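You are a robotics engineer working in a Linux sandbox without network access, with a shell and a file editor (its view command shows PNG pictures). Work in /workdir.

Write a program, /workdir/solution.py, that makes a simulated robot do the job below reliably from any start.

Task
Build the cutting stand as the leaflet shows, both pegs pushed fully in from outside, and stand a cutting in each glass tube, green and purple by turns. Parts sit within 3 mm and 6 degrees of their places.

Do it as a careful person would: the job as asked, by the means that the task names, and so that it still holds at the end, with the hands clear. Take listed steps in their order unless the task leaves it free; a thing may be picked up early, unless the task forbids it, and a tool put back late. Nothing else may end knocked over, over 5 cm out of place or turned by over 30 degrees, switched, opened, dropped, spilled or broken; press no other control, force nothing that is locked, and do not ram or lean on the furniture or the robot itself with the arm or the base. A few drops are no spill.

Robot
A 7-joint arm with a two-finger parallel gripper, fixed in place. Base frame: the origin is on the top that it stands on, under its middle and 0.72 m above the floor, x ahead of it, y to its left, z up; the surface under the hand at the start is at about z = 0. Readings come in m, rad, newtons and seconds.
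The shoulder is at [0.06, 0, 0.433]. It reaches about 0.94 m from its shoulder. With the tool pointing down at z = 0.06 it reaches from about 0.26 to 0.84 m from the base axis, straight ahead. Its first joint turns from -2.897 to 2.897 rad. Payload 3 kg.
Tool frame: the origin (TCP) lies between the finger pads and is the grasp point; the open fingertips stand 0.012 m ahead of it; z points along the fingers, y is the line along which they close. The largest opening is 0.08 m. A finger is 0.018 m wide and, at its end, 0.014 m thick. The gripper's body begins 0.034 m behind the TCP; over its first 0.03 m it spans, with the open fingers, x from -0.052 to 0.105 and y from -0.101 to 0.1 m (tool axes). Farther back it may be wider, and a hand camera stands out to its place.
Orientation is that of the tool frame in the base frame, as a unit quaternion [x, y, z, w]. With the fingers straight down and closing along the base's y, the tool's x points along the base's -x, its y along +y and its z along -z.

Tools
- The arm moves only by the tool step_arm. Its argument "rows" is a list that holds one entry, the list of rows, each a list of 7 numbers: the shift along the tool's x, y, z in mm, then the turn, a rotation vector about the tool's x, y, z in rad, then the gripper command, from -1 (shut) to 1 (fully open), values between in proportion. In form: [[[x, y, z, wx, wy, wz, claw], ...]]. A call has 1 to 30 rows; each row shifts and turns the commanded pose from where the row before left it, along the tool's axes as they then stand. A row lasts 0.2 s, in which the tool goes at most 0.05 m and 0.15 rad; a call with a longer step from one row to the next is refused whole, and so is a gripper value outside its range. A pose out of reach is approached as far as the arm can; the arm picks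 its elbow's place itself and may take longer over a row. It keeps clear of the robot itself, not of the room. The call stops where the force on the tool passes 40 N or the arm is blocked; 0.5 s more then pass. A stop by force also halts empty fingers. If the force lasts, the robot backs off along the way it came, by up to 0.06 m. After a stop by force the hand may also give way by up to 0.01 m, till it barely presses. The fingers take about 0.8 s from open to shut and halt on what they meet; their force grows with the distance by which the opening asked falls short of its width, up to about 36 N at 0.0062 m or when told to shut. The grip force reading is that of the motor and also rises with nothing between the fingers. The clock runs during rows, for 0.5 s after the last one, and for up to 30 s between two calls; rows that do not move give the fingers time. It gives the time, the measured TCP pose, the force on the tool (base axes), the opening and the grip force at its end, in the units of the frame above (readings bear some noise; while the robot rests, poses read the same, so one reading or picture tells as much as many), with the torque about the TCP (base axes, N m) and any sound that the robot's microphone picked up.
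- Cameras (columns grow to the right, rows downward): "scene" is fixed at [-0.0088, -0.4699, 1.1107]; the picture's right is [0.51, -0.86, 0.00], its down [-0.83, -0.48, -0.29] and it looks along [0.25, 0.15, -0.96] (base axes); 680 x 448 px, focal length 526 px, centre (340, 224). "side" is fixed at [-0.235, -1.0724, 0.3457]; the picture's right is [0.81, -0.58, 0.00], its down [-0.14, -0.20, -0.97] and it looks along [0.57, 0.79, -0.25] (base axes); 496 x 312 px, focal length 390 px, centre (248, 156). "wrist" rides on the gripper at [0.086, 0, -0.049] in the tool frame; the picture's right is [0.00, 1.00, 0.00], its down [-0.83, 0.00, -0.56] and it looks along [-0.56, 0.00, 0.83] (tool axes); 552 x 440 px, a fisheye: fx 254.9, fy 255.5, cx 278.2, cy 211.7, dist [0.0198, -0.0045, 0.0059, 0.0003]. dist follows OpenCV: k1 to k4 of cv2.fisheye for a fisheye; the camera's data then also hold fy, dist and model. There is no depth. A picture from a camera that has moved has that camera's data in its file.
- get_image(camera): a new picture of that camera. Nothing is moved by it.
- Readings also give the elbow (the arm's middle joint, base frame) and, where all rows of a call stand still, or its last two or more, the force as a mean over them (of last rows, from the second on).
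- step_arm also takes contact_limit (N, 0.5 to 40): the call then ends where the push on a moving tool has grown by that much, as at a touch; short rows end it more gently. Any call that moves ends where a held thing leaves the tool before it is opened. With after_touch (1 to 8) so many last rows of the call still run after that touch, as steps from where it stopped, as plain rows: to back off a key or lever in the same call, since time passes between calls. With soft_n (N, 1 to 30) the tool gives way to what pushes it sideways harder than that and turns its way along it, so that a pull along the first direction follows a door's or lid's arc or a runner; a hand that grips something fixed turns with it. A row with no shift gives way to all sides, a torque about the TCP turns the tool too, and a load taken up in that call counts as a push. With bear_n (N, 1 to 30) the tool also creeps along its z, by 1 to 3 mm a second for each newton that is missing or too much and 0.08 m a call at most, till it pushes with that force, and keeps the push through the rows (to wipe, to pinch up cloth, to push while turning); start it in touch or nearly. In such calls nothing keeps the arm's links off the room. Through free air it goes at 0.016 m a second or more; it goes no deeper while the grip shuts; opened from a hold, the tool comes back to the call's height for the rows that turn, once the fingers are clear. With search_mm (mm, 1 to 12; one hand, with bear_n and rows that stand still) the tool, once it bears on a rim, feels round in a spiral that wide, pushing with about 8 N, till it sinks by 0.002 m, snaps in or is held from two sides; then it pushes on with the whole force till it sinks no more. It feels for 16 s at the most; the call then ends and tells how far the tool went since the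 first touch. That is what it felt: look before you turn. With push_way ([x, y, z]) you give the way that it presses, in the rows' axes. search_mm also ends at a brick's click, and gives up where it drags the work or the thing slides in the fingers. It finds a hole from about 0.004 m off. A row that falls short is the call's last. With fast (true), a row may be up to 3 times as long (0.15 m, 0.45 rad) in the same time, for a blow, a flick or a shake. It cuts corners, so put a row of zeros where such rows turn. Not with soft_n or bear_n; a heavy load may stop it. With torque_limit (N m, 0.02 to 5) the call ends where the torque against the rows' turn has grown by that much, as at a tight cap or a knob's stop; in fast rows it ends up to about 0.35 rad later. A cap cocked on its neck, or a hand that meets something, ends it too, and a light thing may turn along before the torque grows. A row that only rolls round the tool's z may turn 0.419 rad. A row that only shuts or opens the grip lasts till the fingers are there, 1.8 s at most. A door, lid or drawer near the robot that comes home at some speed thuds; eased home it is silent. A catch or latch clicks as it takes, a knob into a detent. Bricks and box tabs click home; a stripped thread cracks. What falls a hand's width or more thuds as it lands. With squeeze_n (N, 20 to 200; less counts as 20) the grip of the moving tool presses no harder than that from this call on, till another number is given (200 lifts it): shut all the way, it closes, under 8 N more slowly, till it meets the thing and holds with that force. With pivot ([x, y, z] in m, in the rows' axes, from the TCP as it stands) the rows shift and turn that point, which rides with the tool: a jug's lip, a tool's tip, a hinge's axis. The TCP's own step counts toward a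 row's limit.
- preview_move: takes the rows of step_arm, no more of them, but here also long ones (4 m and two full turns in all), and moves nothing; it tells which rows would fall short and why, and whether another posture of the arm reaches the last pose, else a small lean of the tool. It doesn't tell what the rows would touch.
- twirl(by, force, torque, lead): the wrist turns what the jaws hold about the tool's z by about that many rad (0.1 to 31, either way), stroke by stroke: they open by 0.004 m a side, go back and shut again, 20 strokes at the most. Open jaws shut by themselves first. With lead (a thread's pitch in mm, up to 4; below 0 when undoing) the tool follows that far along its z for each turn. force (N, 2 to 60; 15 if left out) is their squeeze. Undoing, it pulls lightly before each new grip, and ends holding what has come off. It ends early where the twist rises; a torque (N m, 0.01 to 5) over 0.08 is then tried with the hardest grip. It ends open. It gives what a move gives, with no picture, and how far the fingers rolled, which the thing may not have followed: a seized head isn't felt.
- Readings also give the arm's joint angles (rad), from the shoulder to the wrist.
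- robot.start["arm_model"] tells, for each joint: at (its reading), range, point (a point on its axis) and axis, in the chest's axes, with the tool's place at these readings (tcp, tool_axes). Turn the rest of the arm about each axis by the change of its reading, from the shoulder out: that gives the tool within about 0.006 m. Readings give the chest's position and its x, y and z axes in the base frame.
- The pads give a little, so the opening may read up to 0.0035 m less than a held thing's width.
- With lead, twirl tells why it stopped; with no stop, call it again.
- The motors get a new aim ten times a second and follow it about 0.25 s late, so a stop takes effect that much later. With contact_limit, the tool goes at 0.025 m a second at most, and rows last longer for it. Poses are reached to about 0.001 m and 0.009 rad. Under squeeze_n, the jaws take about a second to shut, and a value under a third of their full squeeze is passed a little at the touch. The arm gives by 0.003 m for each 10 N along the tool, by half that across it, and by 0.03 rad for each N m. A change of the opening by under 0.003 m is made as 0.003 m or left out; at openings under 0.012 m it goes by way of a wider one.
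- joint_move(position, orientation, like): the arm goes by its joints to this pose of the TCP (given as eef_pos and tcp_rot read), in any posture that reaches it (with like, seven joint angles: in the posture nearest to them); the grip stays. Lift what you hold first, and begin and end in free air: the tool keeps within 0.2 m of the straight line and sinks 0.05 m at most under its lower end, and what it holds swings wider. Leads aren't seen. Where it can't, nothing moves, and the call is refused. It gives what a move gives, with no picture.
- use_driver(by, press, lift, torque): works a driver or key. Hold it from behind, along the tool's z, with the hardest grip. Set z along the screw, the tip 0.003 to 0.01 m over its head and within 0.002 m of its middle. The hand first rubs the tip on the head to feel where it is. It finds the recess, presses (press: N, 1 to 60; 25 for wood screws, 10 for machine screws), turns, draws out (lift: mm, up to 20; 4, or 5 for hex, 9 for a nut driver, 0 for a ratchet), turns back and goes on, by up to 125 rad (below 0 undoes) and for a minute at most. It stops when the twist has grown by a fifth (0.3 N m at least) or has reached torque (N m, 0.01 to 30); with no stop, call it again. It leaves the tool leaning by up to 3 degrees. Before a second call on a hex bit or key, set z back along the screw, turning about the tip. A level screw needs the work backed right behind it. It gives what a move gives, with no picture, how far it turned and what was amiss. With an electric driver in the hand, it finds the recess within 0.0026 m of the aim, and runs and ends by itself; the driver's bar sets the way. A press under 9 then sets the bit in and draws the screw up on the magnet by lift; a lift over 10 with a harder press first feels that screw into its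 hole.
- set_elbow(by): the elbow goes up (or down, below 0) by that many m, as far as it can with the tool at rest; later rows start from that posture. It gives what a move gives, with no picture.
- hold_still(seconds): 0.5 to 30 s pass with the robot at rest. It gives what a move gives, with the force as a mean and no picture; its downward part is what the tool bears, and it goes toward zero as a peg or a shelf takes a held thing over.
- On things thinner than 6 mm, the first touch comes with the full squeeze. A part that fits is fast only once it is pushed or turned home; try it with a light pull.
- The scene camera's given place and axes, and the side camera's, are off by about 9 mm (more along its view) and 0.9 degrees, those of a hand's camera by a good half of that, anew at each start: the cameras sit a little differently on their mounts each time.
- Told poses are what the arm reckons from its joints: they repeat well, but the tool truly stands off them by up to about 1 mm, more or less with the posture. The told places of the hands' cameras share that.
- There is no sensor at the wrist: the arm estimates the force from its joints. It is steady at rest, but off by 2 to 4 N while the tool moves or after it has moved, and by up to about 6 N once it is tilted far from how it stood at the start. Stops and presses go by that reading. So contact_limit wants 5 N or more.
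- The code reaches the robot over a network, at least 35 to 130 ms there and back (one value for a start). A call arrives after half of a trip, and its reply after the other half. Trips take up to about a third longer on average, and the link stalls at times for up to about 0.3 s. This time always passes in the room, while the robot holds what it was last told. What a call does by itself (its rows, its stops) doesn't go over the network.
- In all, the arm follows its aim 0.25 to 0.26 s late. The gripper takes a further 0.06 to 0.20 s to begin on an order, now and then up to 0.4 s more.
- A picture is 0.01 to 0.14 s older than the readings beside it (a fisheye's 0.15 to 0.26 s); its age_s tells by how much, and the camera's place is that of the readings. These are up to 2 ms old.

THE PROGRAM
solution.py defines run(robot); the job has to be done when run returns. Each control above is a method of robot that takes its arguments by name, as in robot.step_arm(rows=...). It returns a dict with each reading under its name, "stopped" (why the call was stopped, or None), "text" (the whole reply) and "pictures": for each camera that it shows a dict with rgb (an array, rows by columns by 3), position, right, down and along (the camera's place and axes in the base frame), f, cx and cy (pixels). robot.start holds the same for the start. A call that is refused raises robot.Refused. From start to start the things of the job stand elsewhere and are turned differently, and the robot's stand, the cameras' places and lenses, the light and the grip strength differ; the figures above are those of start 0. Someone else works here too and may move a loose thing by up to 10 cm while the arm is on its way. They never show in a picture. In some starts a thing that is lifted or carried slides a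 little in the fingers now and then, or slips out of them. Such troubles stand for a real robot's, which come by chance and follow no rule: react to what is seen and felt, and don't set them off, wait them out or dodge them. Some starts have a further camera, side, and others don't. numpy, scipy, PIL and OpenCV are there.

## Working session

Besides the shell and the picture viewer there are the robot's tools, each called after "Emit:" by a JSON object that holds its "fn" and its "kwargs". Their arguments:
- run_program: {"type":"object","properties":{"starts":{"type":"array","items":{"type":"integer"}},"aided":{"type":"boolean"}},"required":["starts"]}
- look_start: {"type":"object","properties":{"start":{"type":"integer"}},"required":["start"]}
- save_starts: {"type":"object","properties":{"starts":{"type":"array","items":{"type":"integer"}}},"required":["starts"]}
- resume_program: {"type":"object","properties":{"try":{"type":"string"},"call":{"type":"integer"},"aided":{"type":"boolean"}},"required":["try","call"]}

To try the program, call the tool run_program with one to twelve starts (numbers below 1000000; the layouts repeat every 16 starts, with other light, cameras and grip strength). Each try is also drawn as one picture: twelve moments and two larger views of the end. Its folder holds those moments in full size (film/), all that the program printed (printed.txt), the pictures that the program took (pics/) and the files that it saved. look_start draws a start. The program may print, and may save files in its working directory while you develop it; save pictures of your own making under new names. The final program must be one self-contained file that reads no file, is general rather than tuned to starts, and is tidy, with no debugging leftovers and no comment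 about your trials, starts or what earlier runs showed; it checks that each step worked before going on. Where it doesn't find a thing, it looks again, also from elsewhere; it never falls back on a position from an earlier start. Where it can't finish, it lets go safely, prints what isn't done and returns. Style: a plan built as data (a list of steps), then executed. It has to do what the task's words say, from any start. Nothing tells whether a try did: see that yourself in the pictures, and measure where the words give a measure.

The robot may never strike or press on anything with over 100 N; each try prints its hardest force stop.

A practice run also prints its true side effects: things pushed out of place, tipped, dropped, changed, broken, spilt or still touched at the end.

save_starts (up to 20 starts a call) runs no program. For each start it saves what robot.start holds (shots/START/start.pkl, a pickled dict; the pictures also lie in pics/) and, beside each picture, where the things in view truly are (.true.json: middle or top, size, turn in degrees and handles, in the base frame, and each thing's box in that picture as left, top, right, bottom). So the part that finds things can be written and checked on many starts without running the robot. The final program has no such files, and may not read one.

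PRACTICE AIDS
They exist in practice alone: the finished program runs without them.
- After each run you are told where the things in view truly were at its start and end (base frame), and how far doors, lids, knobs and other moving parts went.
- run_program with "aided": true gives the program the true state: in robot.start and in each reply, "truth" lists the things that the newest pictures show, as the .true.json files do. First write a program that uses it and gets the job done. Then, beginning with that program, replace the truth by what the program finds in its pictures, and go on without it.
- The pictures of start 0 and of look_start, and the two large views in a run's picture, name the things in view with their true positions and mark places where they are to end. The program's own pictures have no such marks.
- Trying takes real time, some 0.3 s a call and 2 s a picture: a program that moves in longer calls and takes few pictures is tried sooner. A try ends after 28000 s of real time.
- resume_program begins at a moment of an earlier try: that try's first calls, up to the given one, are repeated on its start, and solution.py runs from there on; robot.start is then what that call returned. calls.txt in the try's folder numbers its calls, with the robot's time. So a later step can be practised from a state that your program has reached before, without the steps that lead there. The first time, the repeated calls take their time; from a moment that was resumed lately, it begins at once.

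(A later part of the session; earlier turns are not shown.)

```bash
cd /workdir && cat src/75_work.py
```

```text
# ---------------------------------------------------------------- handling the parts

PLACED = spread([2, 2, 1.2], [0.25, 0.25, 1])           # the stand, as a close picture may show it
RESTING = spread([3, 3, 1], [0.7, 0.7, 4])              # a loose part, likewise
IN_HAND = spread([0.45, 0.3, 0.45], 0.35)               # a held part, in the tool's axes
PLAY = {"end": spread([0.4, 0.4, 0.2], [0.3, 0.6, 1]), "rail": spread([0.4, 0.4, 0.2], [0.5, 0.1, 0.15]),
        "peg": spread([2, 0.4, 0.4], [4, 2, 2]), "tube": spread([0.6, 0.6, 0.5], [0.5, 0.5, 1])}
# How things may have moved since the last look: a loose part, the stand, a part in the fingers.
NUDGES = mixes([steps(12, 2), steps(12, 2), 0], [0, 0, steps(8, 2)])
SHOVES = mixes([steps(20, 1), steps(5, 1), 0], [0, 0, steps(1.5, 0.5)])
SLIDES = mixes([steps(6, 1), 0, steps(6, 1)], [0, steps(12, 0.5), 0])
# Pushed along its length, the stand leans on its loose ends before it slides.
LEANS = np.concatenate([shove @ (np.eye(4) + np.multiply.outer(steps(0.08, 0.01), np.outer([1, 0, 0, 0], [0, 0, 1, 0])))
                        for shove in mixes([steps(12, 1), steps(2, 1), 0], [0, 0, steps(0.5, 0.5)])])
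# The opening (m) and the squeeze (N) that a grip asks for. A stem is held by its give, as a shut grip would crush it.
CLASPS = collections.defaultdict(lambda: (0.0, 200), tube=(0.0, 25), cutting=(0.002, 200))


class Handler:
    """Takes parts, keeps track of them in the hand and lets them go."""

    def __init__(self, bench):
        self.bench, self.arm, self.base = bench, bench.arm, bench.base
        self.homes = {}         # where each part on the stand belongs, in the base's axes
        self.part = None        # the part in the hand ...
        self.grip = None        # ... the grip on it ...
        self.anchor = None      # ... and where it should be in the tool's axes
        self.view = None        # the last picture of the stand ...
        self.stand = None       # ... and its pose in it, with its lean
        self.way_out = []       # poses of the tool that lead back to free air
        self.missed = []        # things to be searched for
        self.close_ups = {}     # the last close pictures of the cutting that is to be taken next
        self.origins = {}       # where the things that may be slid aside stood at first
        self.snags = collections.Counter()      # how much oftener taking a part has failed than it was given more room

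    def lose(self, body, why, stray=30):
        """Notes that a thing has to be searched for, and gives the trouble that this is."""
        if body is self.part:
            self.part = None
        else:
            self.bench.suspect(body, stray)
        self.homes.pop(body, None)
        self.bench.lose(body)
        self.missed.append(body)
        return Trouble(f"the {body.name} {why}")

    def holding(self):
        arm = self.arm
        return arm.squeeze > 3 and arm.width > arm.opening + 0.0007 and abs(arm.width + 0.001 - self.grip.width) < 0.0035

    def check_hold(self):
        if self.part and not self.holding():
            raise self.lose(self.part, "slipped out of the fingers")

    def glide(self, corners, touch=12, speed=0.06):
        arrived = self.arm.glide(corners, speed, touch, rest=True)
        self.check_hold()
        return arrived

    def ease(self, corners, touch):
        """Glides, and takes the last bit slowly, as it ends close to something hard."""
        near = blend(corners[-1], corners[-2], min(0.005 / gap(*corners[-2:])[0], 1))
        return self.glide(corners[:-1] + [near], touch) and self.glide(corners[-1:], touch, 0.008)

    def leave(self):
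        """Takes the hand back to free air."""
        way, self.way_out = self.way_out, []
        for T in way:
            if not any(self.glide([T], touch) for touch in (10, 20)):
                raise Trouble("the hand is caught")

    # ------------------------------------------------------------ looking

    def recognise(self, part, views):
        """Measures where a loose part rests, and makes sure that the last of the views shows it there."""
        T, bodies, board = part.at(), self.bench.bodies, self.bench.board
        before = part.T, board.T
        if part.kind == "cutting":
            fit_cutting(part, views, bodies, spread([2, 2, 3], [1.5, 1.5, 10]))
            match = cutting_match(part, views[-1:], bodies)
        elif part.parent is board:      # its rack tells more of a glass tube's place than its own faint edges
            match, _ = track(board, self.bench.levelled(board), PLACED, NUDGES, views, bodies, [(part, part.T, PLAY["tube"])])
            part.T, board.T = inv(self.bench.levelled(board)) @ part.at(), self.bench.levelled(board)
        else:
            upright = inv(pose(T[:3, 3])) @ T
            match, _ = track(part, part.T, in_axes(T, RESTING), inv(upright) @ NUDGES @ upright, views, bodies)
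        note("recognise", part.name, match, show(inv(T) @ part.at()))  # dev
        if match.share < 0.5 or match.count < 4:
            part.T, board.T = before
            raise self.lose(part, "isn't where it was", 60)

    def examine(self, part):
        """Measures a loose part closely, from two sides."""
        views = []
        for _ in range(2):
            views.append(self.bench.look_at(self.bench.outline(part), 0.2, views, steep=0.4, stem=part.at()[:3, 2]))
        self.recognise(part, views)
        self.close_ups = {part: views}

    def measure_held(self, view):
        part, bodies, last = self.part, self.bench.bodies, self.part.T
        if part.kind == "cutting":
            pads = frame(self.grip.T[2, 3] * EZ, EZ, np.cross(self.anchor[1, :3], EZ))
            swivel = 1.5 if view.shows(carry(view.tool @ self.anchor, BARE[:1]), bodies)[0] else 0.1
            for wide in (spread([0.5, 0.4, 2.5], [0.7, swivel, 8]), spread([2, 0.4, 5], [1, 8, 16])):
                part.T = self.anchor
                match = fit_cutting(part, [view], bodies, wide, pads)
                if stem_shows(part, [view], bodies, 1):
                    break
            else:
                part.T = last
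        else:
            pieces = len(view.edges(part, bodies))
            if pieces < 8:
                return
            sags = pose(np.outer(np.arange(0, 26, 0.5) * MM, unit(self.arm.T[2, :3] * [-1, 0, -1])))
            for slides in {"peg": [SLIDES], "tube": [sags]}.get(part.kind, [sags, SLIDES]):
                match, slid = track(part, self.anchor, in_axes(part.T, IN_HAND), inv(part.T) @ slides @ part.T,
                                    [view], bodies, doubt=0.12 + 4 / pieces)
                if slid:
                    self.anchor = part.T
                if match.share > 0.7:
                    break
        note("    held", round(match.share, 2), match.count, show(part.T @ self.grip.T))  # dev

    def measure(self):
        """Looks, and measures the part in the hand and the stand with what is on it. Tells whether the stand showed."""
        view, bench, base = self.arm.look(), self.bench, self.base
        self.check_hold()
        if self.part:
            self.measure_held(view)
        jumps = LEANS if self.part and self.part.kind == "peg" else SHOVES
        riders = [(body, home, PLAY[body.kind]) for body, home in self.homes.items() if body.kind in PLAY]
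        before = {body: body.T for body in bench.group(base)}
        match, jumped = track(base, bench.levelled(base), PLACED, jumps, [view], bench.bodies, riders)
        upright = abs(base.T[2, 3] - BASE_TOP * MM) < 0.004 and np.abs(base.T[2, :2]).max() < 1.3 * DEG
        found = match.share > 0.55 and upright
        if not found:
            for body, T in before.items():
                body.T = T
        self.view, self.stand, (x, y, _, position) = view, base.T, base.T[:3].T
        base.T = frame(position, np.cross(x, y), x)
        note("    stand", round(match.share, 2), match.count, jumped, show(base.T), "lean", round(x @ self.stand[:3, 2] / DEG, 1))  # dev
        return found or match.count < 15

    def find_stand(self):
        """Makes sure that the stand is where it's thought to be, if need be by a look from elsewhere."""
        if not self.measure():
            last, q = self.base.T, self.arm.q
            trouble = self.lose(self.base, "has moved", 100)
            self.tidy_up()
            if self.base not in self.bench.bodies or gap(last, self.base.T)[0] > 0.005 or gap(last, self.base.T)[1] > 2 * DEG:
                raise trouble
            self.bench.go(q)
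            self.measure()

    # ------------------------------------------------------------ taking and letting go

    def come(self, q, opening):
        """Takes the empty hand to a posture, and sets its opening."""
        if opening < self.arm.opening:
            self.arm.jaws(opening)
        self.bench.go(q)
        if opening > self.arm.opening:
            self.arm.jaws(opening)

    def fetch(self, take):
        """Takes a part, unless a last look shows it too far from where the take was planned."""
        arm, part, grip = self.arm, take.part, take.grip
        planned = part.at() @ grip.T
        self.bench.tried.append(planned)
        self.come(take.q, grip.opening)
        views = self.close_ups.pop(part, []) + [arm.look()]
        self.recognise(part, views)
        tool = part.at() @ grip.T
        if part.kind in ("tube", "cutting"):
            tool = moved(planned, carry(part.at(), grip.T[2, 3] * EZ) - carry(planned @ inv(grip.T), grip.T[2, 3] * EZ))
        distance, angle = gap(planned, tool)
        if distance > 0.005 or angle > 6 * DEG:
            self.close_ups = {part: views} if part.kind == "cutting" else {}
            self.bench.tried.pop()
            return
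        self.way_out = shifted(tool, take.approach[::-1])
        self.snags[part] += 1
        self.ease(shifted(tool, take.approach + [0 * EZ]), 10)
        if gap(arm.T, tool)[0] > 0.003:
            raise self.lose(part, "couldn't be reached")
        arm.jaws(*CLASPS[part.kind])
        self.grip = grip
        note("width", arm.width, "squeeze", arm.squeeze, "off", show(inv(tool) @ arm.T))  # dev
        if not self.holding():
            arm.jaws(grip.opening)
            raise self.lose(part, "wasn't caught")
        self.anchor = pinched(part.kind, inv(arm.T) @ part.at(), grip)
        self.part, part.parent, part.T = part, arm.hand, self.anchor
        self.way_out = shifted(arm.aim, take.lift)
        self.leave()
        self.bench.tried.pop()
        self.snags[part] = 0

    def drag(self, body, slide):
        """Slides a large thing over the table."""
        arm, bench, self.grip = self.arm, self.bench, slide.grip
        self.come(slide.q, slide.grip.opening)
        match, _ = track(body, bench.levelled(body), PLACED, NUDGES, [arm.look()], bench.bodies)
        note("drag", body.name, match, show(body.T), show(slide.goal))  # dev
        if match.share < 0.55:
            raise self.lose(body, "has moved", 100)
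        tool = bench.levelled(body) @ slide.grip.T
        self.way_out = [moved(tool, 0.06 * EZ)]
        self.glide(self.way_out + [tool], 6)
        arm.jaws(*CLASPS[body.kind])
        note("width", arm.width, "squeeze", arm.squeeze, "off", show(inv(tool) @ arm.T))  # dev
        if self.holding():
            start = arm.T
            self.glide([slide.goal @ inv(bench.levelled(body)) @ arm.aim], 28)
            body.T = arm.T @ inv(start) @ body.T
        arm.jaws(slide.grip.opening)
        self.way_out = [moved(arm.aim, 0.06 * EZ)]
        self.lose(body, "was slid aside")

    def origin(self, body):
        return self.origins.setdefault(body, self.bench.levelled(body))

    def sweep(self, move):
        """Pushes a cutting aside with the fingertips; if they land on its stem, they roll it along."""
        arm, (above, down, across, up) = self.arm, move.tools
        self.bench.tried.append(down)
        self.come(move.q, 0.0)
        self.way_out = [above]
        self.glide([above, down @ spot(0, 0, 1.5 * move.rolls)], 7)
        stroke = (across - down)[:3, 3]
        note("sweep", move.rolls, show(inv(down) @ arm.T), arm.force)  # dev
        if move.rolls:
            arm.wipe(stroke)
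        else:
            self.glide([moved(arm.aim, stroke)], 8)
        note("swept", show(inv(across) @ arm.T), arm.force)  # dev
        arm.look()  # dev
        self.way_out = [moved(arm.aim, (up - across)[:3, 3])]

    def loosen(self, cutting):
        """Gives a cutting that the hand can't get at more room."""
        board = self.bench.board
        move, T = Loosener(self.bench, cutting).best(self.origin(board))
        self.snags[cutting] = max(self.snags[cutting] - 1, -1)
        if isinstance(move, Slide):
            self.drag(board, move)
        else:
            self.sweep(move)
        cutting.parent, cutting.T, self.close_ups = None, T, {}
        self.lose(cutting, "was moved aside", 40)

    def plan_put(self, seat):
        """How to put the held part at a seat; None if it can't be done with this grip."""
        return Planner(self.bench, self.part).best_put([self.grip._replace(T=inv(self.part.T))], seat)[1]

    def release(self, retreat, parent=None):
        part, self.part = self.part, None
        part.ride(parent)
        self.arm.jaws(self.grip.opening)
        self.way_out = shifted(self.arm.aim, retreat)

    def sink(self, bottom):
        """Lowers the held tube to a height, and feels for the hole wherever it bears on a rim."""
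        def short():
            return self.part.at()[2, 3] - bottom

        self.glide([moved(self.arm.aim, -(short() + 0.003) * EZ)], 7)
        stalls = 0
        for _ in range(5):
            before = short()
            note("  short", before / MM)  # dev
            if before < 0.002 or stalls == 2:
                break
            self.arm.feel(-EZ)
            self.check_hold()
            stalls += before - short() < 0.002
        if short() > 0.024:
            raise Trouble("the tube doesn't go in")

    def plan_parking(self, seat):
        """How to put the held part down; if it can be, such that a new grip then leads to the seat."""
        part, puts = self.part, []
        while len(puts) < 8 and (put := self.plan_put(Planner(self.bench, part).parking([put.goal for put in puts]))):
            if seat is None or self.best_take(Body(part.name, part.shape, put.goal, kind=part.kind), seat, "seat"):
                return put
            puts.append(put)
        if not puts:
            raise Trouble(f"no place to put the {part.name} down")
        return puts[0]

    def park(self, seat=None):
        """Puts the held part down on the table, on its way to a seat."""
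        part, put = self.part, self.plan_parking(seat)
        self.bench.go(put.q)
        self.check_hold()
        self.measure_held(self.arm.look())
        tool = put.goal @ inv(part.T)
        self.way_out = shifted(tool, put.way)
        if part.kind == "tube":
            self.glide(self.way_out, 7)
            self.sink(put.goal[2, 3])
        else:
            self.ease(self.way_out + [tool], 7)
        self.release(put.retreat)
        self.leave()
        self.lose(part, "was put down")

    def let_go(self):
        """Puts down what is still in the hand, if need be straight below, and takes the hand clear."""
        with contextlib.suppress(*self.arm.mishaps):
            self.leave()
            if self.part:
                self.park()
        if self.part:
            above = self.arm.aim
            self.arm.glide([moved(above, -above[2, 3] * EZ)], touch=7)
            self.release([])
            self.arm.glide([above], touch=12)

    def tidy_up(self):
        """Takes the hand to free air, and finds what has been lost."""
        self.check_hold()
        self.leave()
        while self.missed:
            self.bench.search(self.missed.pop(0))

    def best_take(self, part, seat, purpose):
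        """The best take of a part that leads to the seat, to a parking place, or to one by any grip that will hold."""
        planner = Planner(self.bench, part, grazing=purpose == "rescue" and part.kind == "cutting")
        if part.kind != "cutting":
            options = skewed_grips(part.kind) if purpose == "rescue" else grips(part.kind)
        elif purpose == "rescue":
            options = scant_grips(part, planner.room, (0.8 + self.snags[part]) * MM)
        else:
            options = stem_grips(part)
        return options and planner.best_take(options, seat if purpose == "seat" else planner.parking())

    def choose(self, parts, seat):
        """The best take of one of these parts, if any, and whether it leads to the seat or only to a better place."""
        for purpose in ("seat", "parking", "rescue"):
            takes = [take for part in parts if (take := self.best_take(part, seat, purpose))]
            if takes:
                return min(takes, key=lambda take: take.cost), purpose == "seat"
        return None, False

    def bring(self, name, seat):
        """Gets a part of this name into the hand, and gives the way to put it at the seat."""
        bench = self.bench
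        for _ in range(14):
            self.tidy_up()
            if self.part:
                put = self.plan_put(seat) if self.part.name == name else None
                if put:
                    return put
                self.park(seat if self.part.name == name else None)
                continue
            loose = [part for part in bench.parts if part.name == name and part not in self.homes]
            known = [part for part in loose if part in bench.bodies]
            if not known and not bench.search(loose[0]):
                raise Trouble(f"the {name} is nowhere to be seen")
            known = known or loose[:1]
            take, direct = self.choose(known, seat)
            part = take.part if take else known[0]
            note("take", name, direct, take and (round(take.cost, 1), show(take.grip.T)))  # dev
            if part.kind == "cutting" and part not in self.close_ups:
                self.examine(part)
            elif take:
                self.fetch(take)
                if self.part and not direct:
                    self.park(seat)
            elif part.kind == "cutting":
                self.loosen(part)
            else:
                raise Trouble(f"no way to take the {name}")
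        raise Trouble(f"the {name} can't be brought to its place")
```

```bash
cd /workdir && cat src/70_bench.py
```

```text
# ---------------------------------------------------------------- what stands where

FLAT = spread([8, 8, 0.8], [0.25, 0.25, 4])     # a thing that lies on the table, its place roughly known
MOUNT_SPREAD = spread([5, 5, 9], 0.8)
GOOD_MATCH = 0.74
CUTTINGS = {"green": 3, "purple": 2}
BOARD_AREA = ((-190, 190), (-40, 300), 20)      # mm; where the cuttings are looked for first
# The ways in which a kind of part may rest on a level surface.
RESTS = {"end": [spot(0, 0, TENON), spot(0, 0, 5.9) @ pose(turn=np.pi / 2 * EY)], "rail": [spot(0, 0, RAIL_THICK / 2)],
         "peg": [spot(0, 0, 6.9)], "tube": [np.eye(4), spot(0, 0, TUBE_RADIUS) @ pose(turn=np.pi / 2 * EY)]}


def in_axes(T, wide):
    """A spread, as seen from the axes T."""
    return np.sqrt(wide.reshape(2, 3) ** 2 @ T[:3, :3] ** 2).ravel()


def middle_of(body):
    return placed(body.at()[None], body.shape)[0].mean(0)


class Bench:
    """The things on the table as far as they are known, and ways to look at them and to get about among them."""

    def __init__(self, arm):
        self.arm = arm
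        self.table, self.mounting = Body("table", table_shape()), Body("mounting", mounting_shape())
        self.bodies = [self.table, self.mounting]
        self.board, self.tray = Body("board", board_shape()), Body("tray", tray_shape())
        self.base, self.leaflet = Body("base", base_shape()), Body("leaflet", leaflet_shape())
        self.parts = [Body("lower rail", rail_shape(40.6), spot(0, 0, 20), self.tray, "rail"),
                      Body("top rail", rail_shape(28.8), spot(0, 87, 20), self.tray, "rail")]
        self.parts += [Body("end", end_shape(), spot(x, -90, 26, 90), self.tray) for x in (5, 85)]
        self.parts += [Body("peg", peg_shape(), spot(x, -92.5, 15, 90), self.tray) for x in (-112, -67)]
        self.parts += [Body("tube", tube_shape(), spot(x, 0, SHEET), self.board) for x in RACK_HOLES]
        self.counter = Body("counter", counter_shape(), parent=self.board)
        self.rests = {self.board: np.eye(4), self.tray: np.eye(4), self.base: spot(0, 0, BASE_TOP), self.leaflet: LEAFLET_LEAN}
        self.sightings = []
        self.tried = []         # poses of the tool at which taking a part has failed
        self.haunts = {}        # for each lost thing, a block round the place where it may be

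    def group(self, body):
        """A body with all that ride on it."""
        return [body] + [b for b in self.parts if b is not body and body in b.chain()]

    def held(self):
        return [body for body in self.bodies if body.parent is self.arm.hand]

    def room(self, without=()):
        return Room([body for body in self.bodies if body.parent is not self.arm.hand and body not in without])

    def loads(self):
        return [(self.arm.hand.shape, np.eye(4))] + [(body.shape, body.T) for body in self.held()]

    def air(self):
        """The room for quick moves: it also spares the places where lost things may be."""
        return Room([body for body in self.bodies if body.parent is not self.arm.hand] + list(self.haunts.values()))

    def go(self, q):
        """Takes the arm to a posture through free air."""
        arm, barred = self.arm, []
        for _ in range(6):
            route = self.air().route(arm.q, q, self.loads(), barred)
            if route is None:
                break
            for stop, straight in route:
                start = arm.q
                if not (arm.glide([forward(stop)[0]], touch=12) if straight else arm.swing(stop)):
                    break
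            else:
                return
            if arm.stopped and self.held() and arm.width < arm.opening + 0.0007:
                raise Trouble("the part in the hand was lost on the way")
            if arm.stopped:
                arm.glide([forward((arm.q + start) / 2)[0]], touch=15)
                raise Trouble("the arm met something on its way")
            barred.append(np.array([start, stop]))
        raise Trouble("no free way for the arm")

    def vantage(self, points, distance, taken=(), floor=0.0, steep=1.0, facing=None, stem=None):
        """A posture from which the hand's camera sees these points, from another side than the views taken.

        floor is the tool's least height; facing is the normal of a plane that shouldn't be seen edge-on; stem is the
        direction of a line that is best seen square-on.
        """
        centre, lens = points.mean(0), self.arm.first["wrist"]
        sides = [EZ] + [np.cos(up * DEG) * heading(round_ * DEG) + np.sin(up * DEG) * EZ
                        for up in (75, 60, 45, 30) for round_ in range(0, 360, 30)]
        options = list(itertools.product(sides, (1, 0.75, 1.35), np.arange(8) * 45 * DEG))
        side, scale, roll = (np.array(column) for column in zip(*options))
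        cameras = np.array([frame(centre + s * k * distance, -s, np.cross(s, EX + 0.01 * EY)) for s, k, _ in options])
        tools = cameras @ turned(roll) @ inv(CAMERA)
        cost = 2 * np.abs(np.log(scale)) + steep * np.arccos(side[:, 2]) ** 2
        if facing is not None:
            cost += 5 * (np.abs(side @ facing) < 0.24)
        for view in taken:
            cost += 3 * np.exp((side @ unit(view.eye - centre) - 1) / 0.12) + 0.3 * tools[:, :3, 0] @ view.tool[:3, 0]
        if stem is not None:
            cost += 4 * (side @ stem) ** 2
            for view in taken:
                cost += 4 * (unit(np.cross(side, stem)) @ unit(np.cross(view.eye - centre, stem))) ** 4
        room, loads = self.air(), self.loads()
        able = np.nonzero((spare_reach(tools) > 0) & (tools[:, 2, 3] > floor))[0]
        able = able[room.load_gap(tools[able], loads) > SWING_MARGIN]
        least, best = np.inf, None
        for index in able[np.argsort(cost[able])][:260]:
            if cost[index] > least:
                break
            total = cost[index] + 6 * (1 - lens.imagined(tools[index]).shows(points, self.bodies).mean())
            if total < least:
                effort, path = room.posture_path([tools[index]], loads, self.arm.q)
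                if total + 0.6 * effort < least:
                    least, best = total + 0.6 * effort, path[0]
        if best is None:
            raise Trouble("no place to look from")
        return best

    def look_at(self, points, *wishes, **more):
        self.go(self.vantage(points, *wishes, **more))
        return self.arm.look()

    @staticmethod
    def patch(T, x, y, z):
        """A grid of points in a body's axes, given by their ranges in mm."""
        return carry(T, np.array(list(itertools.product(np.linspace(*x, 5), np.linspace(*y, 4), [z]))) * MM)

    @staticmethod
    def outline(body):
        """Points on and just over a body."""
        corners = np.array(list(itertools.product((-1, 1), repeat=3)))
        points = np.concatenate([block[:3] + corners * (block[3:] + MM) for block in body.shape.blocks])
        if body.kind == "cutting":
            points = np.concatenate([SPINE[::2], LEAVES[::4]])
        return carry(body.at(), points)

    # ------------------------------------------------------------ the first survey

    def spy(self, body, views, centre, reach, yaws, cell):
        """Looks for a large thing with its riders in each of the views, and notes where it shows in them."""
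        members = [b for b in self.group(body) if b.kind not in ("peg", "tube", "cutting")]
        others = [b for b in self.bodies if b not in members]
        place, seen = body.T, False
        for view in views:
            best, sighting = GOOD_MATCH, None
            for T in [place] + [T for _, T in scan(members, [self.rests[body]], centre, reach, yaws, [view], cell, 3)]:
                if any(gap(T, b.T)[0] < 0.17 for b in (self.board, self.tray, self.base) if b in others):
                    continue
                body.T = T
                found = fit([view], [(body, T, spread(8, [1, 1, 4]))], others + members, (5, 3, 2))
                match = pooled({member: found[member] for member in members})
                quality = match.share * match.count / (match.count + 0.04 * len(body.shape.points) + 1)
                if quality > best:
                    points = thinned(np.concatenate([view.edges(b, others + members)[:, 2] for b in members]), 16)
                    best, place = quality, self.levelled(body)
                    sighting = (view, body, carry(inv(body.T), points), view.project(points))
            if sighting:
                seen = True
                self.sightings.append(sighting)
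        body.T = place
        return seen

    def levelled(self, body):
        """The pose in which a large thing would rest exactly."""
        T = turned(yaw_of(body.T)) @ self.rests[body]
        T[:2, 3] = body.T[:2, 3]
        return T

    def calibrate(self, views):
        """Sets the cameras' mounts and the large things' places so that they agree with the sightings and the views."""
        mounts = list(dict.fromkeys(view.mount for view, _, _, _ in self.sightings))
        large = {body: self.levelled(body) for body in self.rests}

        def misses(x):
            for mount, (shift, turn) in zip(mounts, x[3 * len(large):].reshape(-1, 2, 3) * MOUNT_SPREAD.reshape(2, 3)):
                mount.T = pose(shift, turn)
            for (body, T), (dx, dy, yaw) in zip(large.items(), 0.03 * x.reshape(-1, 3)):
                body.T = turned(yaw) @ T
                body.T[:3, 3] = T[:3, 3] + [dx, dy, 0]
            return np.concatenate([(view.project(carry(body.T, points)) - pixels).ravel()
                                   for view, body, points, pixels in self.sightings] + [x])

        misses(least_squares(misses, np.zeros(3 * len(large) + 6 * len(mounts)), loss="soft_l1", max_nfev=40).x)
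        free = [(b, self.levelled(b), spread(4, 1) if b is self.leaflet else FLAT) for b in large]
        return fit(views, free + [(mount, np.eye(4), MOUNT_SPREAD) for mount in mounts], self.bodies, (4, 3, 2, 2))

    def find_layout(self):
        """Finds the board, the tray, the base and the leaflet roughly, from high above."""
        arm, scene = self.arm, self.arm.first["scene"]
        middle = scene.on_level(scene.centre, 0)
        if arm.T[2, 3] < 0.35:
            arm.glide([moved(arm.T, (0.36 - arm.T[2, 3]) * EZ)], 0.1)
        ceiling = Body("unknown", Shape(opaque=False).solid([-2000, -2000, 0], [2000, 2000, 290]))
        ceiling.T = frame(SHOULDER * [1, 1, 0], EZ, middle - SHOULDER) @ spot(2130, 0, 0)
        self.bodies.append(ceiling)
        places = [middle + 0.25 * heading(angle * DEG) * (angle > 0) for angle in (0, 360, 120, 240, 60, 180, 300)]
        views, taken = [scene], []
        for place in places:
            taken.append(self.look_at(self.patch(pose(place), (-200, 200), (-200, 200), 0), 0.52, taken[-1:], 0.33, 3))
            views = views[len(taken) > 1:] + [taken[-1], arm.look("scene")]
            for body in (self.board, self.tray, self.base):
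                if body not in self.bodies and self.spy(body, views, middle, 0.65, np.arange(120) * 3 * DEG, 0.004):
                    self.bodies += self.group(body)
            if self.board in self.bodies and self.leaflet not in self.bodies:
                behind, yaws = carry(self.board.T, [-0.28, 0.25, 0]), yaw_of(self.board.T) + steps(24, 2) * DEG
                if self.spy(self.leaflet, views + taken[:-1], behind, 0.26, yaws, 0.004):
                    self.bodies.append(self.leaflet)
            missing = [body.name for body in self.rests if body not in self.bodies]
            if not missing:
                self.bodies[self.bodies.index(ceiling)] = self.counter
                return taken
            views = views[:1] if len(taken) == 1 else []
        raise Trouble("not found: " + ", ".join(missing))

    def survey(self):
        """Measures where everything stands, and with that how the cameras truly sit."""
        views = self.find_layout()
        tour = [(self.tray, ((-130, 130), (-110, 110), 25), 0.27, 2), (self.base, ((-135, 135), (-40, 40), 1), 0.26, 1),
                (self.board, BOARD_AREA, 0.36, 4)]
        for body, area, distance, count in tour:
            taken, facing = [], body.T[:3, 1] if body is self.board else None
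            for _ in range(count):
                taken.append(self.look_at(self.patch(body.T, *area), distance, taken, 0.2, 1, facing))
                self.spy(body, taken[-1:], body.T[:3, 3], 0.13, yaw_of(body.T) + steps(30, 1.5) * DEG, 0.002)
            views += taken
        self.calibrate(views + [self.arm.look("scene")])
        self.counter.ride(None)
        if self.base.T[:2, 0] @ self.base.T[:2, 3] < 0:
            self.base.T = self.base.T @ turned(np.pi)
        self.find_plants(views[-5:])

    def find_plants(self, views):
        """Finds the cuttings on and around the board, with further views if some don't show in these."""
        centre, racked = carry(self.board.T, [0, 0.13, 0.05]), [self.board.T @ spot(x, 115, SHEET) for x in RACK_HOLES]
        for colour, count in CUTTINGS.items():
            found = find_cuttings(colour, views, self.bodies, centre, 0.42, racked)
            for _ in range(3):
                if len(found) < count:
                    views = views + [self.look_at(self.patch(self.board.T, *BOARD_AREA), 0.4, views, 0.24, 0.5, self.board.T[:3, 1])]
                    found = max(find_cuttings(colour, views, self.bodies, centre, 0.42, racked), found, key=len)
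            for cutting in found[:count]:
                self.bodies.append(cutting)
                x, y, _ = carry(inv(self.board.T), middle_of(cutting))
                cutting.ride(self.board if max(abs(x), abs(y - 0.065)) < 0.13 else None)
            self.parts += found[:count] + [Body(f"{colour} cutting", cutting_shape(), self.board.T, None, "cutting", colour)
                                           for _ in range(count - len(found))]

    # ------------------------------------------------------------ things that have moved

    def suspect(self, body, stray):
        """Keeps quick moves away from where a thing may be: up to stray (mm) from its last place."""
        axes = turned(yaw_of(body.at()))
        points = carry(inv(axes), np.concatenate([self.outline(member) for member in self.group(body)])) / MM
        self.haunts[body] = Body("haunt", Shape().solid(points.min(0) - [stray, stray, 500], points.max(0) + [stray, stray, 0]), axes)

    def lose(self, body):
        """Notes that a thing isn't where it was thought to be."""
        if body.parent not in (self.tray, self.board):
            body.ride(None)
        gone = self.group(body)
        self.bodies = [other for other in self.bodies if other not in gone]

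    def twin(self, body):
        """Whether a body stands in the place of another one of its kind."""
        return any(other.kind == body.kind and other is not body and np.linalg.norm(middle_of(other) - middle_of(body)) < 0.012
                   for other in self.bodies)

    def spy_part(self, part, views, centre, reach):
        """Looks for a rigid part in the views; tells whether it was found."""
        last, bodies = part.T, self.bodies + [part]
        rests = [moved(rest, level * MM * EZ) for rest in RESTS[part.kind] for level in (0, SHEET, 15, BASE_TOP)]
        yaws = np.arange(0, 360, 3 if part.kind == "rail" else 7.5) * DEG
        best, place = GOOD_MATCH - 0.12, None
        for T in [last] + [T for _, T in scan([part], rests, centre, reach, yaws, views, reach / 90, 12)]:
            part.T = T
            match = fit(views, [(part, T, in_axes(T, spread([3, 3, 4], 5)))], bodies, (6, 4, 3, 2, 2))[part]
            quality = match.share * match.count / (match.count + 0.06 * len(part.shape.points) + 2)
            note("  candidate", part.name, round(quality, 2), match, show(part.T))  # dev
            if quality > best and not self.twin(part):
                best, place = quality, part.T
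        part.T = last if place is None else place
        return place is not None

    def spy_cutting(self, cutting, views, centre, reach):
        """Looks for a cutting in the views; tells whether it was found."""
        last = cutting.T
        for found in find_cuttings(cutting.colour, views, self.bodies, centre, reach + 0.09, [last]):
            cutting.T = found.T
            if not self.twin(cutting):
                return True
        cutting.T = last
        return False

    def locate(self, body):
        """Looks for a thing where it was last, and then farther and farther from there; tells whether it was found."""
        last = middle_of(body) * [1, 1, 0]
        areas = [(last, 0.15), (last, 0.3)] + [(last + 0.33 * heading(angle * DEG), 0.2) for angle in range(0, 360, 60)]
        for centre, reach in areas[:2] if body in self.rests else areas:
            views, area = [], self.patch(pose(centre), (-800 * reach, 800 * reach), (-800 * reach, 800 * reach), 20)
            with contextlib.suppress(Trouble):
                for _ in range(4 if body.kind == "cutting" else 2):
                    views.append(self.look_at(area, 0.14 + 0.8 * reach, views, 0.2))
            if len(views) < 2:
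                continue
            if body in self.rests:
                found = self.spy(body, views, centre, reach, yaw_of(body.T) + steps(88, 2) * DEG, 0.003)
            else:
                found = (self.spy_cutting if body.kind == "cutting" else self.spy_part)(body, views, centre, reach)
            note("search", body.name, found, show(body.T))  # dev
            if found:
                return True
        return False

    def moved_along(self, part):
        """Looks whether the tray or the board that a lost part was on has moved; if not, the part counts as loose."""
        carrier, place, last = part.parent, part.T, part.parent.T
        part.ride(None)
        self.suspect(carrier, 60)
        self.locate(carrier)
        del self.haunts[carrier]
        distance, angle = gap(last, carrier.T)
        if distance > 0.005 or angle > 2.5 * DEG:
            part.parent, part.T = carrier, place
        else:
            carrier.T = last
        return part.parent is not None

    def search(self, body):
        """Tries to find a lost thing again; tells whether it was found."""
        found = body.parent and self.moved_along(body) or self.locate(body)
        if found:
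            self.haunts.pop(body, None)
            self.bodies += self.group(body)
        return found
```

```bash
cd /workdir && cat src/55_plan.py src/50_grips.py
```

```text
# ---------------------------------------------------------------- ways to take a part and to put it

Take = collections.namedtuple("Take", "part grip approach lift q cost")
Put = collections.namedtuple("Put", "goal way retreat q cost")
Slide = collections.namedtuple("Slide", "grip goal q cost")
Seat = collections.namedtuple("Seat", "goals way")      # goals(grip) gives the part's poses and their costs
# How near to the robot and to tall things the stand and the tray may be left, and how far they may be slid and turned.
LEEWAY = {"base": (0.105, 0.05, (0.02, 0.042, 0.065, 0.09), 36), "tray": (0.078, 0.0, (0.02, 0.042), 24)}


def shifted(T, shifts):
    return [moved(T, shift) for shift in shifts]


class Planner:
    """Finds how a part can be taken from where it is and put at a seat, with the bench as it stands."""

    def __init__(self, bench, part, grazing=False):
        """With grazing, the hand may just touch the table, the board and the leaflet."""
        self.bench, self.part = bench, part
        self.room = bench.room([part])
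        if grazing:
            self.room.least[np.isin(self.room.kinds, ("table", "board", "leaflet"))] = -0.3 * MM
        self.outside = bench.room([part] + bench.group(bench.base) + [bench.board] * (part.kind == "tube"))
        self.brush = (4 if part.kind == "cutting" else 1) * MM      # how far the part's blocks may be cut into

    def hand_tightness(self, tools, options):
        """For tool poses, each with its grip, how tight it is for the open hand, and how far from upright."""
        cost = np.where(spare_reach(tools) > 0, 0.6 * np.arccos(-tools[:, 2, 2].clip(-1, 1)) ** 2, np.inf)
        openings = np.array([grip.opening for grip in options])
        for opening in np.unique(openings):
            some = (openings == opening) & np.isfinite(cost)
            cost[some] += self.room.tightness(tools[some], hand_shape(opening))
        return cost

    def lifts(self):
        """Ways, as shifts, by which the part itself gets free: straight up, or a little up, aside and up."""
        T, shape = self.part.at(), self.part.shape
        resting = self.room.gaps(T[None], shape)[0].clip(None, 0) - 1.5 * self.brush

        def rise(shift, heights, clear):
            return next((shift + h * EZ for h in heights if self.room.gap(moved(T, shift + h * EZ)[None], shape)[0] > clear),
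                        shift + heights[-1] * EZ)

        free = rise(0 * EZ, (0.012, 0.026, 0.048), 0.003)
        ways = [[free]] + [[free, free + far * heading(yaw_of(T) + angle * DEG)]
                           for far in (0.03, 0.06, 0.11) for angle in range(0, 360, 45)]
        found = []
        for way in ways:
            way = way + [rise(way[-1], (0.05, 0.075, 0.1, 0.13), SWING_MARGIN)]
            poses = line_up(shifted(T, [0 * EZ] + way), 0.006)
            cost = self.room.tightness(poses, shape, resting).max() + self.room.tightness(poses[-1:], shape)[0]
            found.append((cost + (len(way) > 2) * (1 + 5 * np.linalg.norm(way[1][:2])), way))
        return sorted((entry for entry in found if np.isfinite(entry[0])), key=lambda entry: entry[0])

    def ways_out(self, tool, hand, T, more=()):
        """The ways, as shifts, by which the open hand gets clear of the part at T, each with its cost."""
        own, back = Room([Body("own", self.part.shape, T)]), -tool[:3, 2]
        if self.part.kind == "cutting" and T[2, 2] > 0.7:       # a rising hand would lift it by its leaves
            level = unit(back * [1, 1, 0])
            ways = [[0.06 * level], [0.045 * level, 0.045 * level + 0.06 * back], [0.045 * level, 0.045 * level + 0.07 * EZ]]
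        else:
            ways = [[0.06 * back], [0.06 * EZ], [0.025 * back, 0.025 * back + 0.06 * EZ]]
        for way in (*ways, *more):
            poses = line_up(shifted(tool, [0 * EZ] + way), 0.006)
            cost, gaps = self.room.tightness(poses, hand)[2:].max(), own.gap(poses, hand)
            if np.isfinite(cost) and gaps.min() > min(gaps[0], 0) - self.brush and self.room.gap(poses[-1:], hand)[0] > 0.005:
                yield cost, way

    def take(self, grip, lifts):
        """How to come at the part with a grip and to lift it; None where that can't be done."""
        tool, hand = self.part.at() @ grip.T, hand_shape(grip.opening)
        for extra, lift in lifts:
            tight = self.room.tightness(line_up(shifted(tool, [0 * EZ] + lift), 0.008), hand_shape(grip.width))
            if np.isfinite(tight.max()):
                for cost, way in self.ways_out(tool, hand, self.part.at(), [lift]):
                    effort, q = self.room.posture_path(shifted(tool, way[::-1] + [0 * EZ] + lift), [(hand, np.eye(4))])
                    if q is not None:
                        return Take(self.part, grip, way[::-1], lift, q[0], extra + tight[2:].max() + cost + effort)
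                return None
        return None

    def put(self, grip, goal, way):
        """How to bring the part to a goal along a way of shifts, and to leave it there; None where that can't be done."""
        tool, shape = goal @ grip.T, self.part.shape
        loads = [(hand_shape(grip.width), np.eye(4)), (shape, inv(grip.T))]
        poses = line_up(shifted(tool, way + [0 * EZ]), 0.008)
        resting = self.outside.gaps(goal[None], shape)[0].clip(0) - 2 * MM
        tight = self.room.tightness(poses, loads[0][0]).max() + self.outside.tightness(poses @ loads[1][1], shape, resting).max()
        if np.isfinite(tight):
            for cost, retreat in self.ways_out(tool, hand_shape(grip.opening), goal):
                effort, q = self.room.posture_path(shifted(tool, way + [0 * EZ] + retreat), loads)
                return None if q is None else Put(goal, way, retreat, q[0], tight + cost + effort)
        return None

    def goals(self, options, seat):
        """Every pair of a grip and a goal at which the hand has room, as (cost, index of the grip, goal)."""
        entries = [(cost, index, goal) for index, grip in enumerate(options) for goal, cost in zip(*seat.goals(grip))]
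        costs, indices, goals = (np.array(column) for column in zip(*entries))
        tools = goals @ np.array([grip.T for grip in options])[indices]
        costs = costs + self.hand_tightness(tools, [options[index] for index in indices])
        return [entry for entry in zip(costs, indices, goals) if np.isfinite(entry[0])]

    def best_put(self, options, seat):
        """The best of these grips for putting the part at a seat, and how to do it; (None, None) if none will do."""
        grip, best = None, None
        for cost, index, goal in sorted(self.goals(options, seat), key=lambda entry: entry[0]):
            if best and cost > best.cost - 0.1:
                break
            put = self.put(options[index], goal, seat.way)
            if put and (not best or cost + put.cost < best.cost):
                grip, best = options[index], put._replace(cost=cost + put.cost)
        return grip, best

    def best_take(self, options, seat):
        """The best way to take the part such that it can then be put at the seat; None if there is none."""
        tools, lifts, own = self.part.at() @ np.array([grip.T for grip in options]), self.lifts(), Room([self.part])
        costs = np.array([grip.cost for grip in options]) + self.hand_tightness(tools, options)
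        for failed in self.bench.tried:
            costs += 2 * np.exp(-np.linalg.norm((tools - failed)[:, :3] * [2, 2, 2, 40], axis=(1, 2)))
        order = [index for index in np.argsort(costs)[:np.isfinite(costs).sum()]
                 if own.gap(tools[index, None], hand_shape(options[index].opening))[0] > MM - self.brush]
        takes, puts, best, tried = {}, {}, None, 0
        for batch in np.array_split(order, len(order) // 120 + 1) if order and lifts else ():
            if best:
                break
            pairs = [(costs[batch[k]] + cost, batch[k], goal) for cost, k, goal in self.goals([options[i] for i in batch], seat)]
            for cost, index, goal in sorted(pairs, key=lambda entry: entry[0]):
                if best and (cost > best.cost - 0.5 or tried > 60):
                    break
                key = np.round(goal @ options[index].T, 3).tobytes()
                if takes.get(index, True) is None or puts.get(key, True) is None:
                    continue
                tried += bool(best)
                if index not in takes:
                    takes[index] = self.take(options[index], lifts)
                if takes[index] and key not in puts:
                    puts[key] = self.put(options[index], goal, seat.way)
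                if takes[index] and puts[key] and (not best or cost + takes[index].cost + puts[key].cost < best.cost):
                    best = takes[index]._replace(cost=cost + takes[index].cost + puts[key].cost)
        return best

    def slide(self, options, goal):
        """The best way to slide the part over the table to a goal with one of these grips; None if there is none."""
        group, found = self.bench.group(self.part), []
        room, riders = self.bench.room(group), Room(group[1:] + [self.bench.table])
        for grip in options:
            hand, (start, end) = hand_shape(grip.opening), np.array([self.part.at(), goal]) @ grip.T
            corners = [moved(start, 0.06 * EZ), start, end, moved(end, 0.06 * EZ)]
            cost = grip.cost + room.tightness(line_up(corners), hand).max() + riders.tightness(start[None], hand)[0]
            effort, q = room.posture_path(corners, [(hand, np.eye(4))]) if np.isfinite(cost) else (np.inf, None)
            if q is not None:
                found.append(Slide(grip, goal, q[0], cost + effort))
        return min(found, key=lambda slide: slide.cost, default=None)

    def elbow_room(self, origin, points):
        """A short slide that gives these points of the part (mm) more room; None if they have enough."""
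        bench, T, (from_robot, from_others, reaches, turn) = self.bench, self.part.T, LEEWAY[self.part.kind]
        goals = np.array([T] + [moved(origin @ turned(yaw * DEG), far * heading(way * DEG))
                                for far in reaches for way in range(0, 360, 30) for yaw in steps(turn, 6)])
        places = (np.array([[x, y, 0, 1000] for x, y in points]) * MM @ goals.transpose(0, 2, 1))[..., :3] * [1, 1, 0] + 0.09 * EZ
        tall = [body for body in bench.bodies if body.kind in ("tube", "leaflet", "cutting")]
        robot, others = (ball_gaps(places, np.zeros(len(points)), Room(bodies).blocks).min(2) for bodies in ([bench.mounting], tall))
        if robot[0].min() > from_robot and others[0].min() >= from_others:
            return None
        cost = (((from_robot + 0.045 - robot).clip(0) / 0.03) ** 2 + ((0.08 - others).clip(0) / 0.03) ** 2).sum(1)
        cost += (((np.linalg.norm(places, axis=-1) - 0.67).clip(0) / 0.04) ** 2).sum(1)
        cost += np.linalg.norm((goals - T)[:, :3] * [0.5, 0.5, 0, 8], axis=(1, 2))
        room = bench.room(bench.group(self.part) + [bench.table])
        for index in np.argsort(cost)[:(cost < cost[0] - 1).sum()]:
            gaps = room.gap(line_up([T, goals[index]], 0.005, 0.03), self.part.shape)
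            slide = gaps.min() >= min(gaps[0], 0.01) and gaps[-1] > 0.01 and self.slide(grips(self.part.kind), goals[index])
            if slide:
                return slide
        return None

    def parking(self, shunned=()):
        """A seat on a free part of the table, unlike the shunned poses, or for a tube in its rack."""
        bench, part = self.bench, self.part
        if part.kind == "tube":
            holes = [bench.board.T @ spot(x, 0, SHEET + 1, yaw) for x in RACK_HOLES for yaw in range(0, 360, 30)]
            return Seat(lambda grip: (holes, np.zeros(len(holes))), [0.125 * EZ])
        row = np.linspace(bench.tray.T[:3, 3], bench.board.T[:3, 3], 16)
        spots = (row[:, None] + np.outer(steps(0.24, 0.04), bench.board.T[:3, 1])).reshape(-1, 3) * [1, 1, 0]
        free = ball_gaps(spots[:, None] + 0.03 * EZ, np.zeros(1), bench.room([part, bench.table]).blocks).min((1, 2))
        cost = ((np.linalg.norm(spots, axis=1) - 0.52) / 0.15) ** 2 + ((0.17 - free).clip(0) / 0.03) ** 2
        up = part.at()[2, :3]
        if part.kind != "cutting":
            ups = [np.round(up / np.abs(up).max() / 1.999)]
        else:
            ups = np.array([unit(up * [1, 1, 0])] if abs(up[2]) < 0.7 else [EX, -EX, EY, -EY]) + 0.08 * EZ
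        goals, costs = [], []
        for up, index, yaw in itertools.product(ups, np.argsort(cost)[:4], np.arange(12) * 30 * DEG):
            T = turned(yaw) @ inv(frame((0, 0, 0), up, np.roll(up, 1)))
            middles, axes, half = placed(T[None], part.shape)
            lowest = (middles[:, 2] - (np.abs(axes[:, 2]) * half).sum(1)).min()
            for drop in np.array([1.2, 7, 14, 24]) * MM:
                goals.append(moved(T, spots[index] - middles[0] * [1, 1, 0] + (drop - lowest) * EZ))
                costs.append(cost[index] - 30 * lowest + 300 * drop + (part.kind == "cutting") * (1 + T[:3, 2] @ unit(spots[index])))
        for T in shunned:
            costs = costs + 4 * np.exp(-np.linalg.norm((goals - T)[:, :2] * [1.5, 1.5, 1.5, 8], axis=(1, 2)))
        return Seat(lambda grip: (goals, costs), [0.06 * EZ])


# ---------------------------------------------------------------- grips

# T is the tool's pose in the part's axes; the fingers come at the part with this opening and close to this width.
Grip = collections.namedtuple("Grip", "T width opening cost")
TIPS = {"end": [(0, 0, -TENON)], "rail": [(-END_AT, 0, -5), (END_AT, 0, -5)], "peg": [(24, 0, 0)],
        "tube": [(0, 0, 0)], "cutting": [(0, 0, 0)]}    # the points that go in first
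SCANT_OPENING = 0.01
FINGERTIPS = np.array(list(itertools.product((-9.5, 9.5), (-14, 14), [12]))) * MM       # corners of the shut fingers


def grips_at(point, closing, tilt, width, cost, spare=14):
    """The two grips, one each way round, that point down the part's z and then lean about the closing direction."""
    T = frame(np.array(point) * MM, -EZ, np.cross(closing, -EZ)) @ pose(turn=tilt * DEG * EY)
    return [Grip(T @ turned(turn), width * MM, (width + spare) * MM, cost) for turn in (0, np.pi)]


def fingertip(tilt):
    """How far the fingers' lowest corner lies under the TCP, in mm, when the tool leans by so many degrees."""
    return 12 * np.cos(tilt * DEG) + 9.5 * np.abs(np.sin(tilt * DEG))


def poor_sight(kind, grip):
    """A cost for a grip with which the hand's camera sees the part's tips badly."""
    camera, tips = grip.T @ CAMERA, np.array(TIPS[kind]) * MM
    if kind == "rail":
        slots = carry(inv(camera), tips)
        return 1.2 * (np.abs(np.arctan2(slots[:, 1], slots[:, 2]) / DEG + 12).min() > 27)
    return (max(26 - np.arccos(unit(camera[:3, 3] - tips[0])[2]) / DEG, 0) / 12) ** 2


@functools.lru_cache(None)
def grips(kind):
    """All the grips that are worth trying on a kind of part."""
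    found = []
    if kind == "end":
        for tilt in steps(90, 15):
            found += grips_at((0, 0, 86), EX, tilt, 11.8, 0, 16)
            for x in steps(10, 2.5) if tilt else [0]:
                found += grips_at((x, 0, 88), EY, tilt, 28, 1 + abs(x) / 10)
    elif kind == "rail":
        for x, tilt, above in itertools.product(steps(96, 8), steps(50, 10), (-8.5, -3.5)):
            found += grips_at((x, 0, above + fingertip(tilt)), EY, tilt, 56, (x / 45) ** 2 + 1.5 * (above > -5), 12)
    elif kind == "base":        # a finger in each of two cups
        return [grip for x in (-20, 20, -60, 60) for grip in grips_at((x, 0, 8), EX, 0, 14, abs(x) / 20, 12)]
    elif kind == "tray":        # across the ends' holder
        return [grip for x, tilt in itertools.product(range(-15, 106, 15), steps(30, 15))
                for grip in grips_at((x, -90.2, 13 + fingertip(tilt)), EY, tilt, 39.5, abs(x) / 60 + abs(tilt) / 30)]
    elif kind == "board":       # across either rack
        return [grip for (y, top, width), x, tilt in itertools.product(((0, 48, 40), (115, 58, 30)), (-75, -25), steps(15, 15))
                for grip in grips_at((x, y, top - 8), EY, tilt, width, abs(x) / 100 + abs(tilt) / 30)]
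    elif kind == "peg":
        for tilt, back in itertools.product(steps(60, 15), (0, 3)):
            x = -2 - back - fingertip(90 - abs(tilt)) * (tilt <= 0) - 12 * (tilt > 0)
            found += grips_at((x, 0, fingertip(tilt) - 5.2), EY, tilt, 14, 0.1 * back, 12)
        for tilt in steps(75, 15):
            found += grips_at((4, 0, fingertip(tilt) - 5.2), EX, tilt, 39.5, 1, 12)
        return [grip._replace(T=pose(turn=quarter * np.pi / 2 * EX) @ grip.T) for quarter in range(4) for grip in found]
    else:
        for yaw, tilt in itertools.product(range(0, 180, 15), steps(90, 15)):
            found += grips_at((0, 0, TUBE_LENGTH - 13), heading(yaw * DEG), tilt, 2 * TUBE_RADIUS, 0)
    found = [grip._replace(cost=grip.cost + poor_sight(kind, grip)) for grip in found]
    if kind == "rail":
        found += [grip._replace(T=pose(turn=np.pi * EX) @ grip.T) for grip in found]
    return found


def skewed_grips(kind):
    """Grips that are set a little askew and open less widely, for a part in a tight spot."""
    usual, draw = grips(kind), np.random.default_rng(0)
    offsets = draw.uniform(-1, 1, (8000, 6)) * spread([2, 3, 1.5], [15, 7, 15]) - spread([0, 0, 1.5], 0)
    spares = draw.choice([0.006, 0.01], len(offsets))
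    return [Grip(grip.T @ change, grip.width, grip.width + spare, grip.cost + 3 * np.linalg.norm(change - np.eye(4)))
            for grip, change, spare in zip(itertools.cycle(usual), pose(offsets[:, :3], offsets[:, 3:]), spares)]


def stem_tools(cutting, ways):
    """Poses of the tool in a cutting's axes. Each way gives, in mm and degrees: the height on the stem, the roll round
    it from straight above, the tilt towards the leaves, the skew, how far the fingers reach under the stem, and a turn.
    """
    height, roll, tilt, skew, under, turn = np.asarray(ways, float).T
    down = frame((0, 0, 0), EZ, 0.01 * EX - cutting.at()[2, :3])
    x = -6 * np.clip(tilt / 15, -1, 1)
    z = (fingertip(tilt) - under + x * np.sin(tilt * DEG)) / np.cos(tilt * DEG)
    return (down @ pose(np.outer(height * MM, EZ), np.outer(roll * DEG, EZ)) @ frame((0, 0, 0), EX, EZ)
            @ turned(skew * DEG) @ pose(turn=np.outer(tilt * DEG, EY)) @ pose(-MM * np.column_stack([x, 0 * x, z]))
            @ turned(np.pi * (turn > 0)))


def stem_grips(cutting):
    """Firm grips on a cutting's stem, with which it can be stood in a tube."""
    lying = abs(cutting.at()[2, 2]) < 0.7
    ways = np.array(list(itertools.product((116, 106, 94, 80), steps(16, 4) if lying else range(0, 360, 15),
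                                           range(-60, 16, 15), [0], (4.5, 7, 10) if lying else [10], (0, 1))))
    costs = (116 - ways[:, 0]) / 30 + lying * np.abs(ways[:, 1]) / 20 + 0.12 * (10 - ways[:, 4])
    tools = stem_tools(cutting, ways)
    costs += 2 * ((tools @ CAMERA)[:, 2, 3] > LEAF_AT * MM) + (ways[:, 2] + 30).clip(0) / 20    # where the cut end won't show
    return [Grip(T, 2 * STEM_RADIUS * MM, 0.016, cost) for T, cost in zip(tools, costs)]


def stem_room(cutting, room, ways):
    """For ways to grip a cutting, the least of the room round the hand, the spare reach and the depth of the grip."""
    tools = cutting.at() @ stem_tools(cutting, ways)
    spare = np.minimum(0.3 * spare_reach(tools) - MM, (ways[:, 4] - 0.7) * MM)
    near = spare > -0.008
    if near.any():
        gaps = room.gaps(tools[near], hand_shape(SCANT_OPENING), 0.012) + 0.004 * (room.kinds == "cutting")
        spare[near] = np.minimum(spare[near], gaps.min(1) + 0.3 * MM)
    return np.where(near, spare.clip(-0.008), -0.008) + 0.1 * spare


def scant_grips(cutting, room, least):
    """The grips on a cutting in a tight spot that find the most room, and this much at least; they serve to move it."""
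    draw, found = np.random.default_rng(0), []
    high, low = np.array([118, 35, 45, 5, 6, 1]), np.array([8, -35, -60, -5, 0.7, -1])
    ways = draw.uniform(low, high, (5000, 6))
    for scale in 0.1 * 0.68 ** np.arange(9):
        spare = stem_room(cutting, room, ways)
        order = np.argsort(-spare - 1e-5 * ways[:, 0])[:50]
        found += [Grip(T @ pose(0.7 * min(margin, 0.003) * EZ), 2 * STEM_RADIUS * MM, SCANT_OPENING, 12 - 2 * margin / MM)
                  for T, margin in zip(stem_tools(cutting, ways[order]), spare[order]) if margin > max(least, 0)]
        ways = np.clip(np.repeat(ways[order], 12, 0) + scale * (high - low) * draw.normal(size=(600, 6)), low, high)
    return found


def pinched(kind, T, grip):
    """The pose in the tool's axes that a part at T takes as the pads close on it."""
    across = T[1, :3]
    if kind in ("tube", "cutting"):
        normal = T[:3, :3] @ unit(across * [1, 1, 0])
    else:
        normal = T[:3, :3] @ np.round(across)
    T = pose(turn=np.cross(normal, EY)) @ T
    return moved(T, -EY * carry(T, np.zeros(3) if kind == "cutting" else grip.T[:3, 3]))
```

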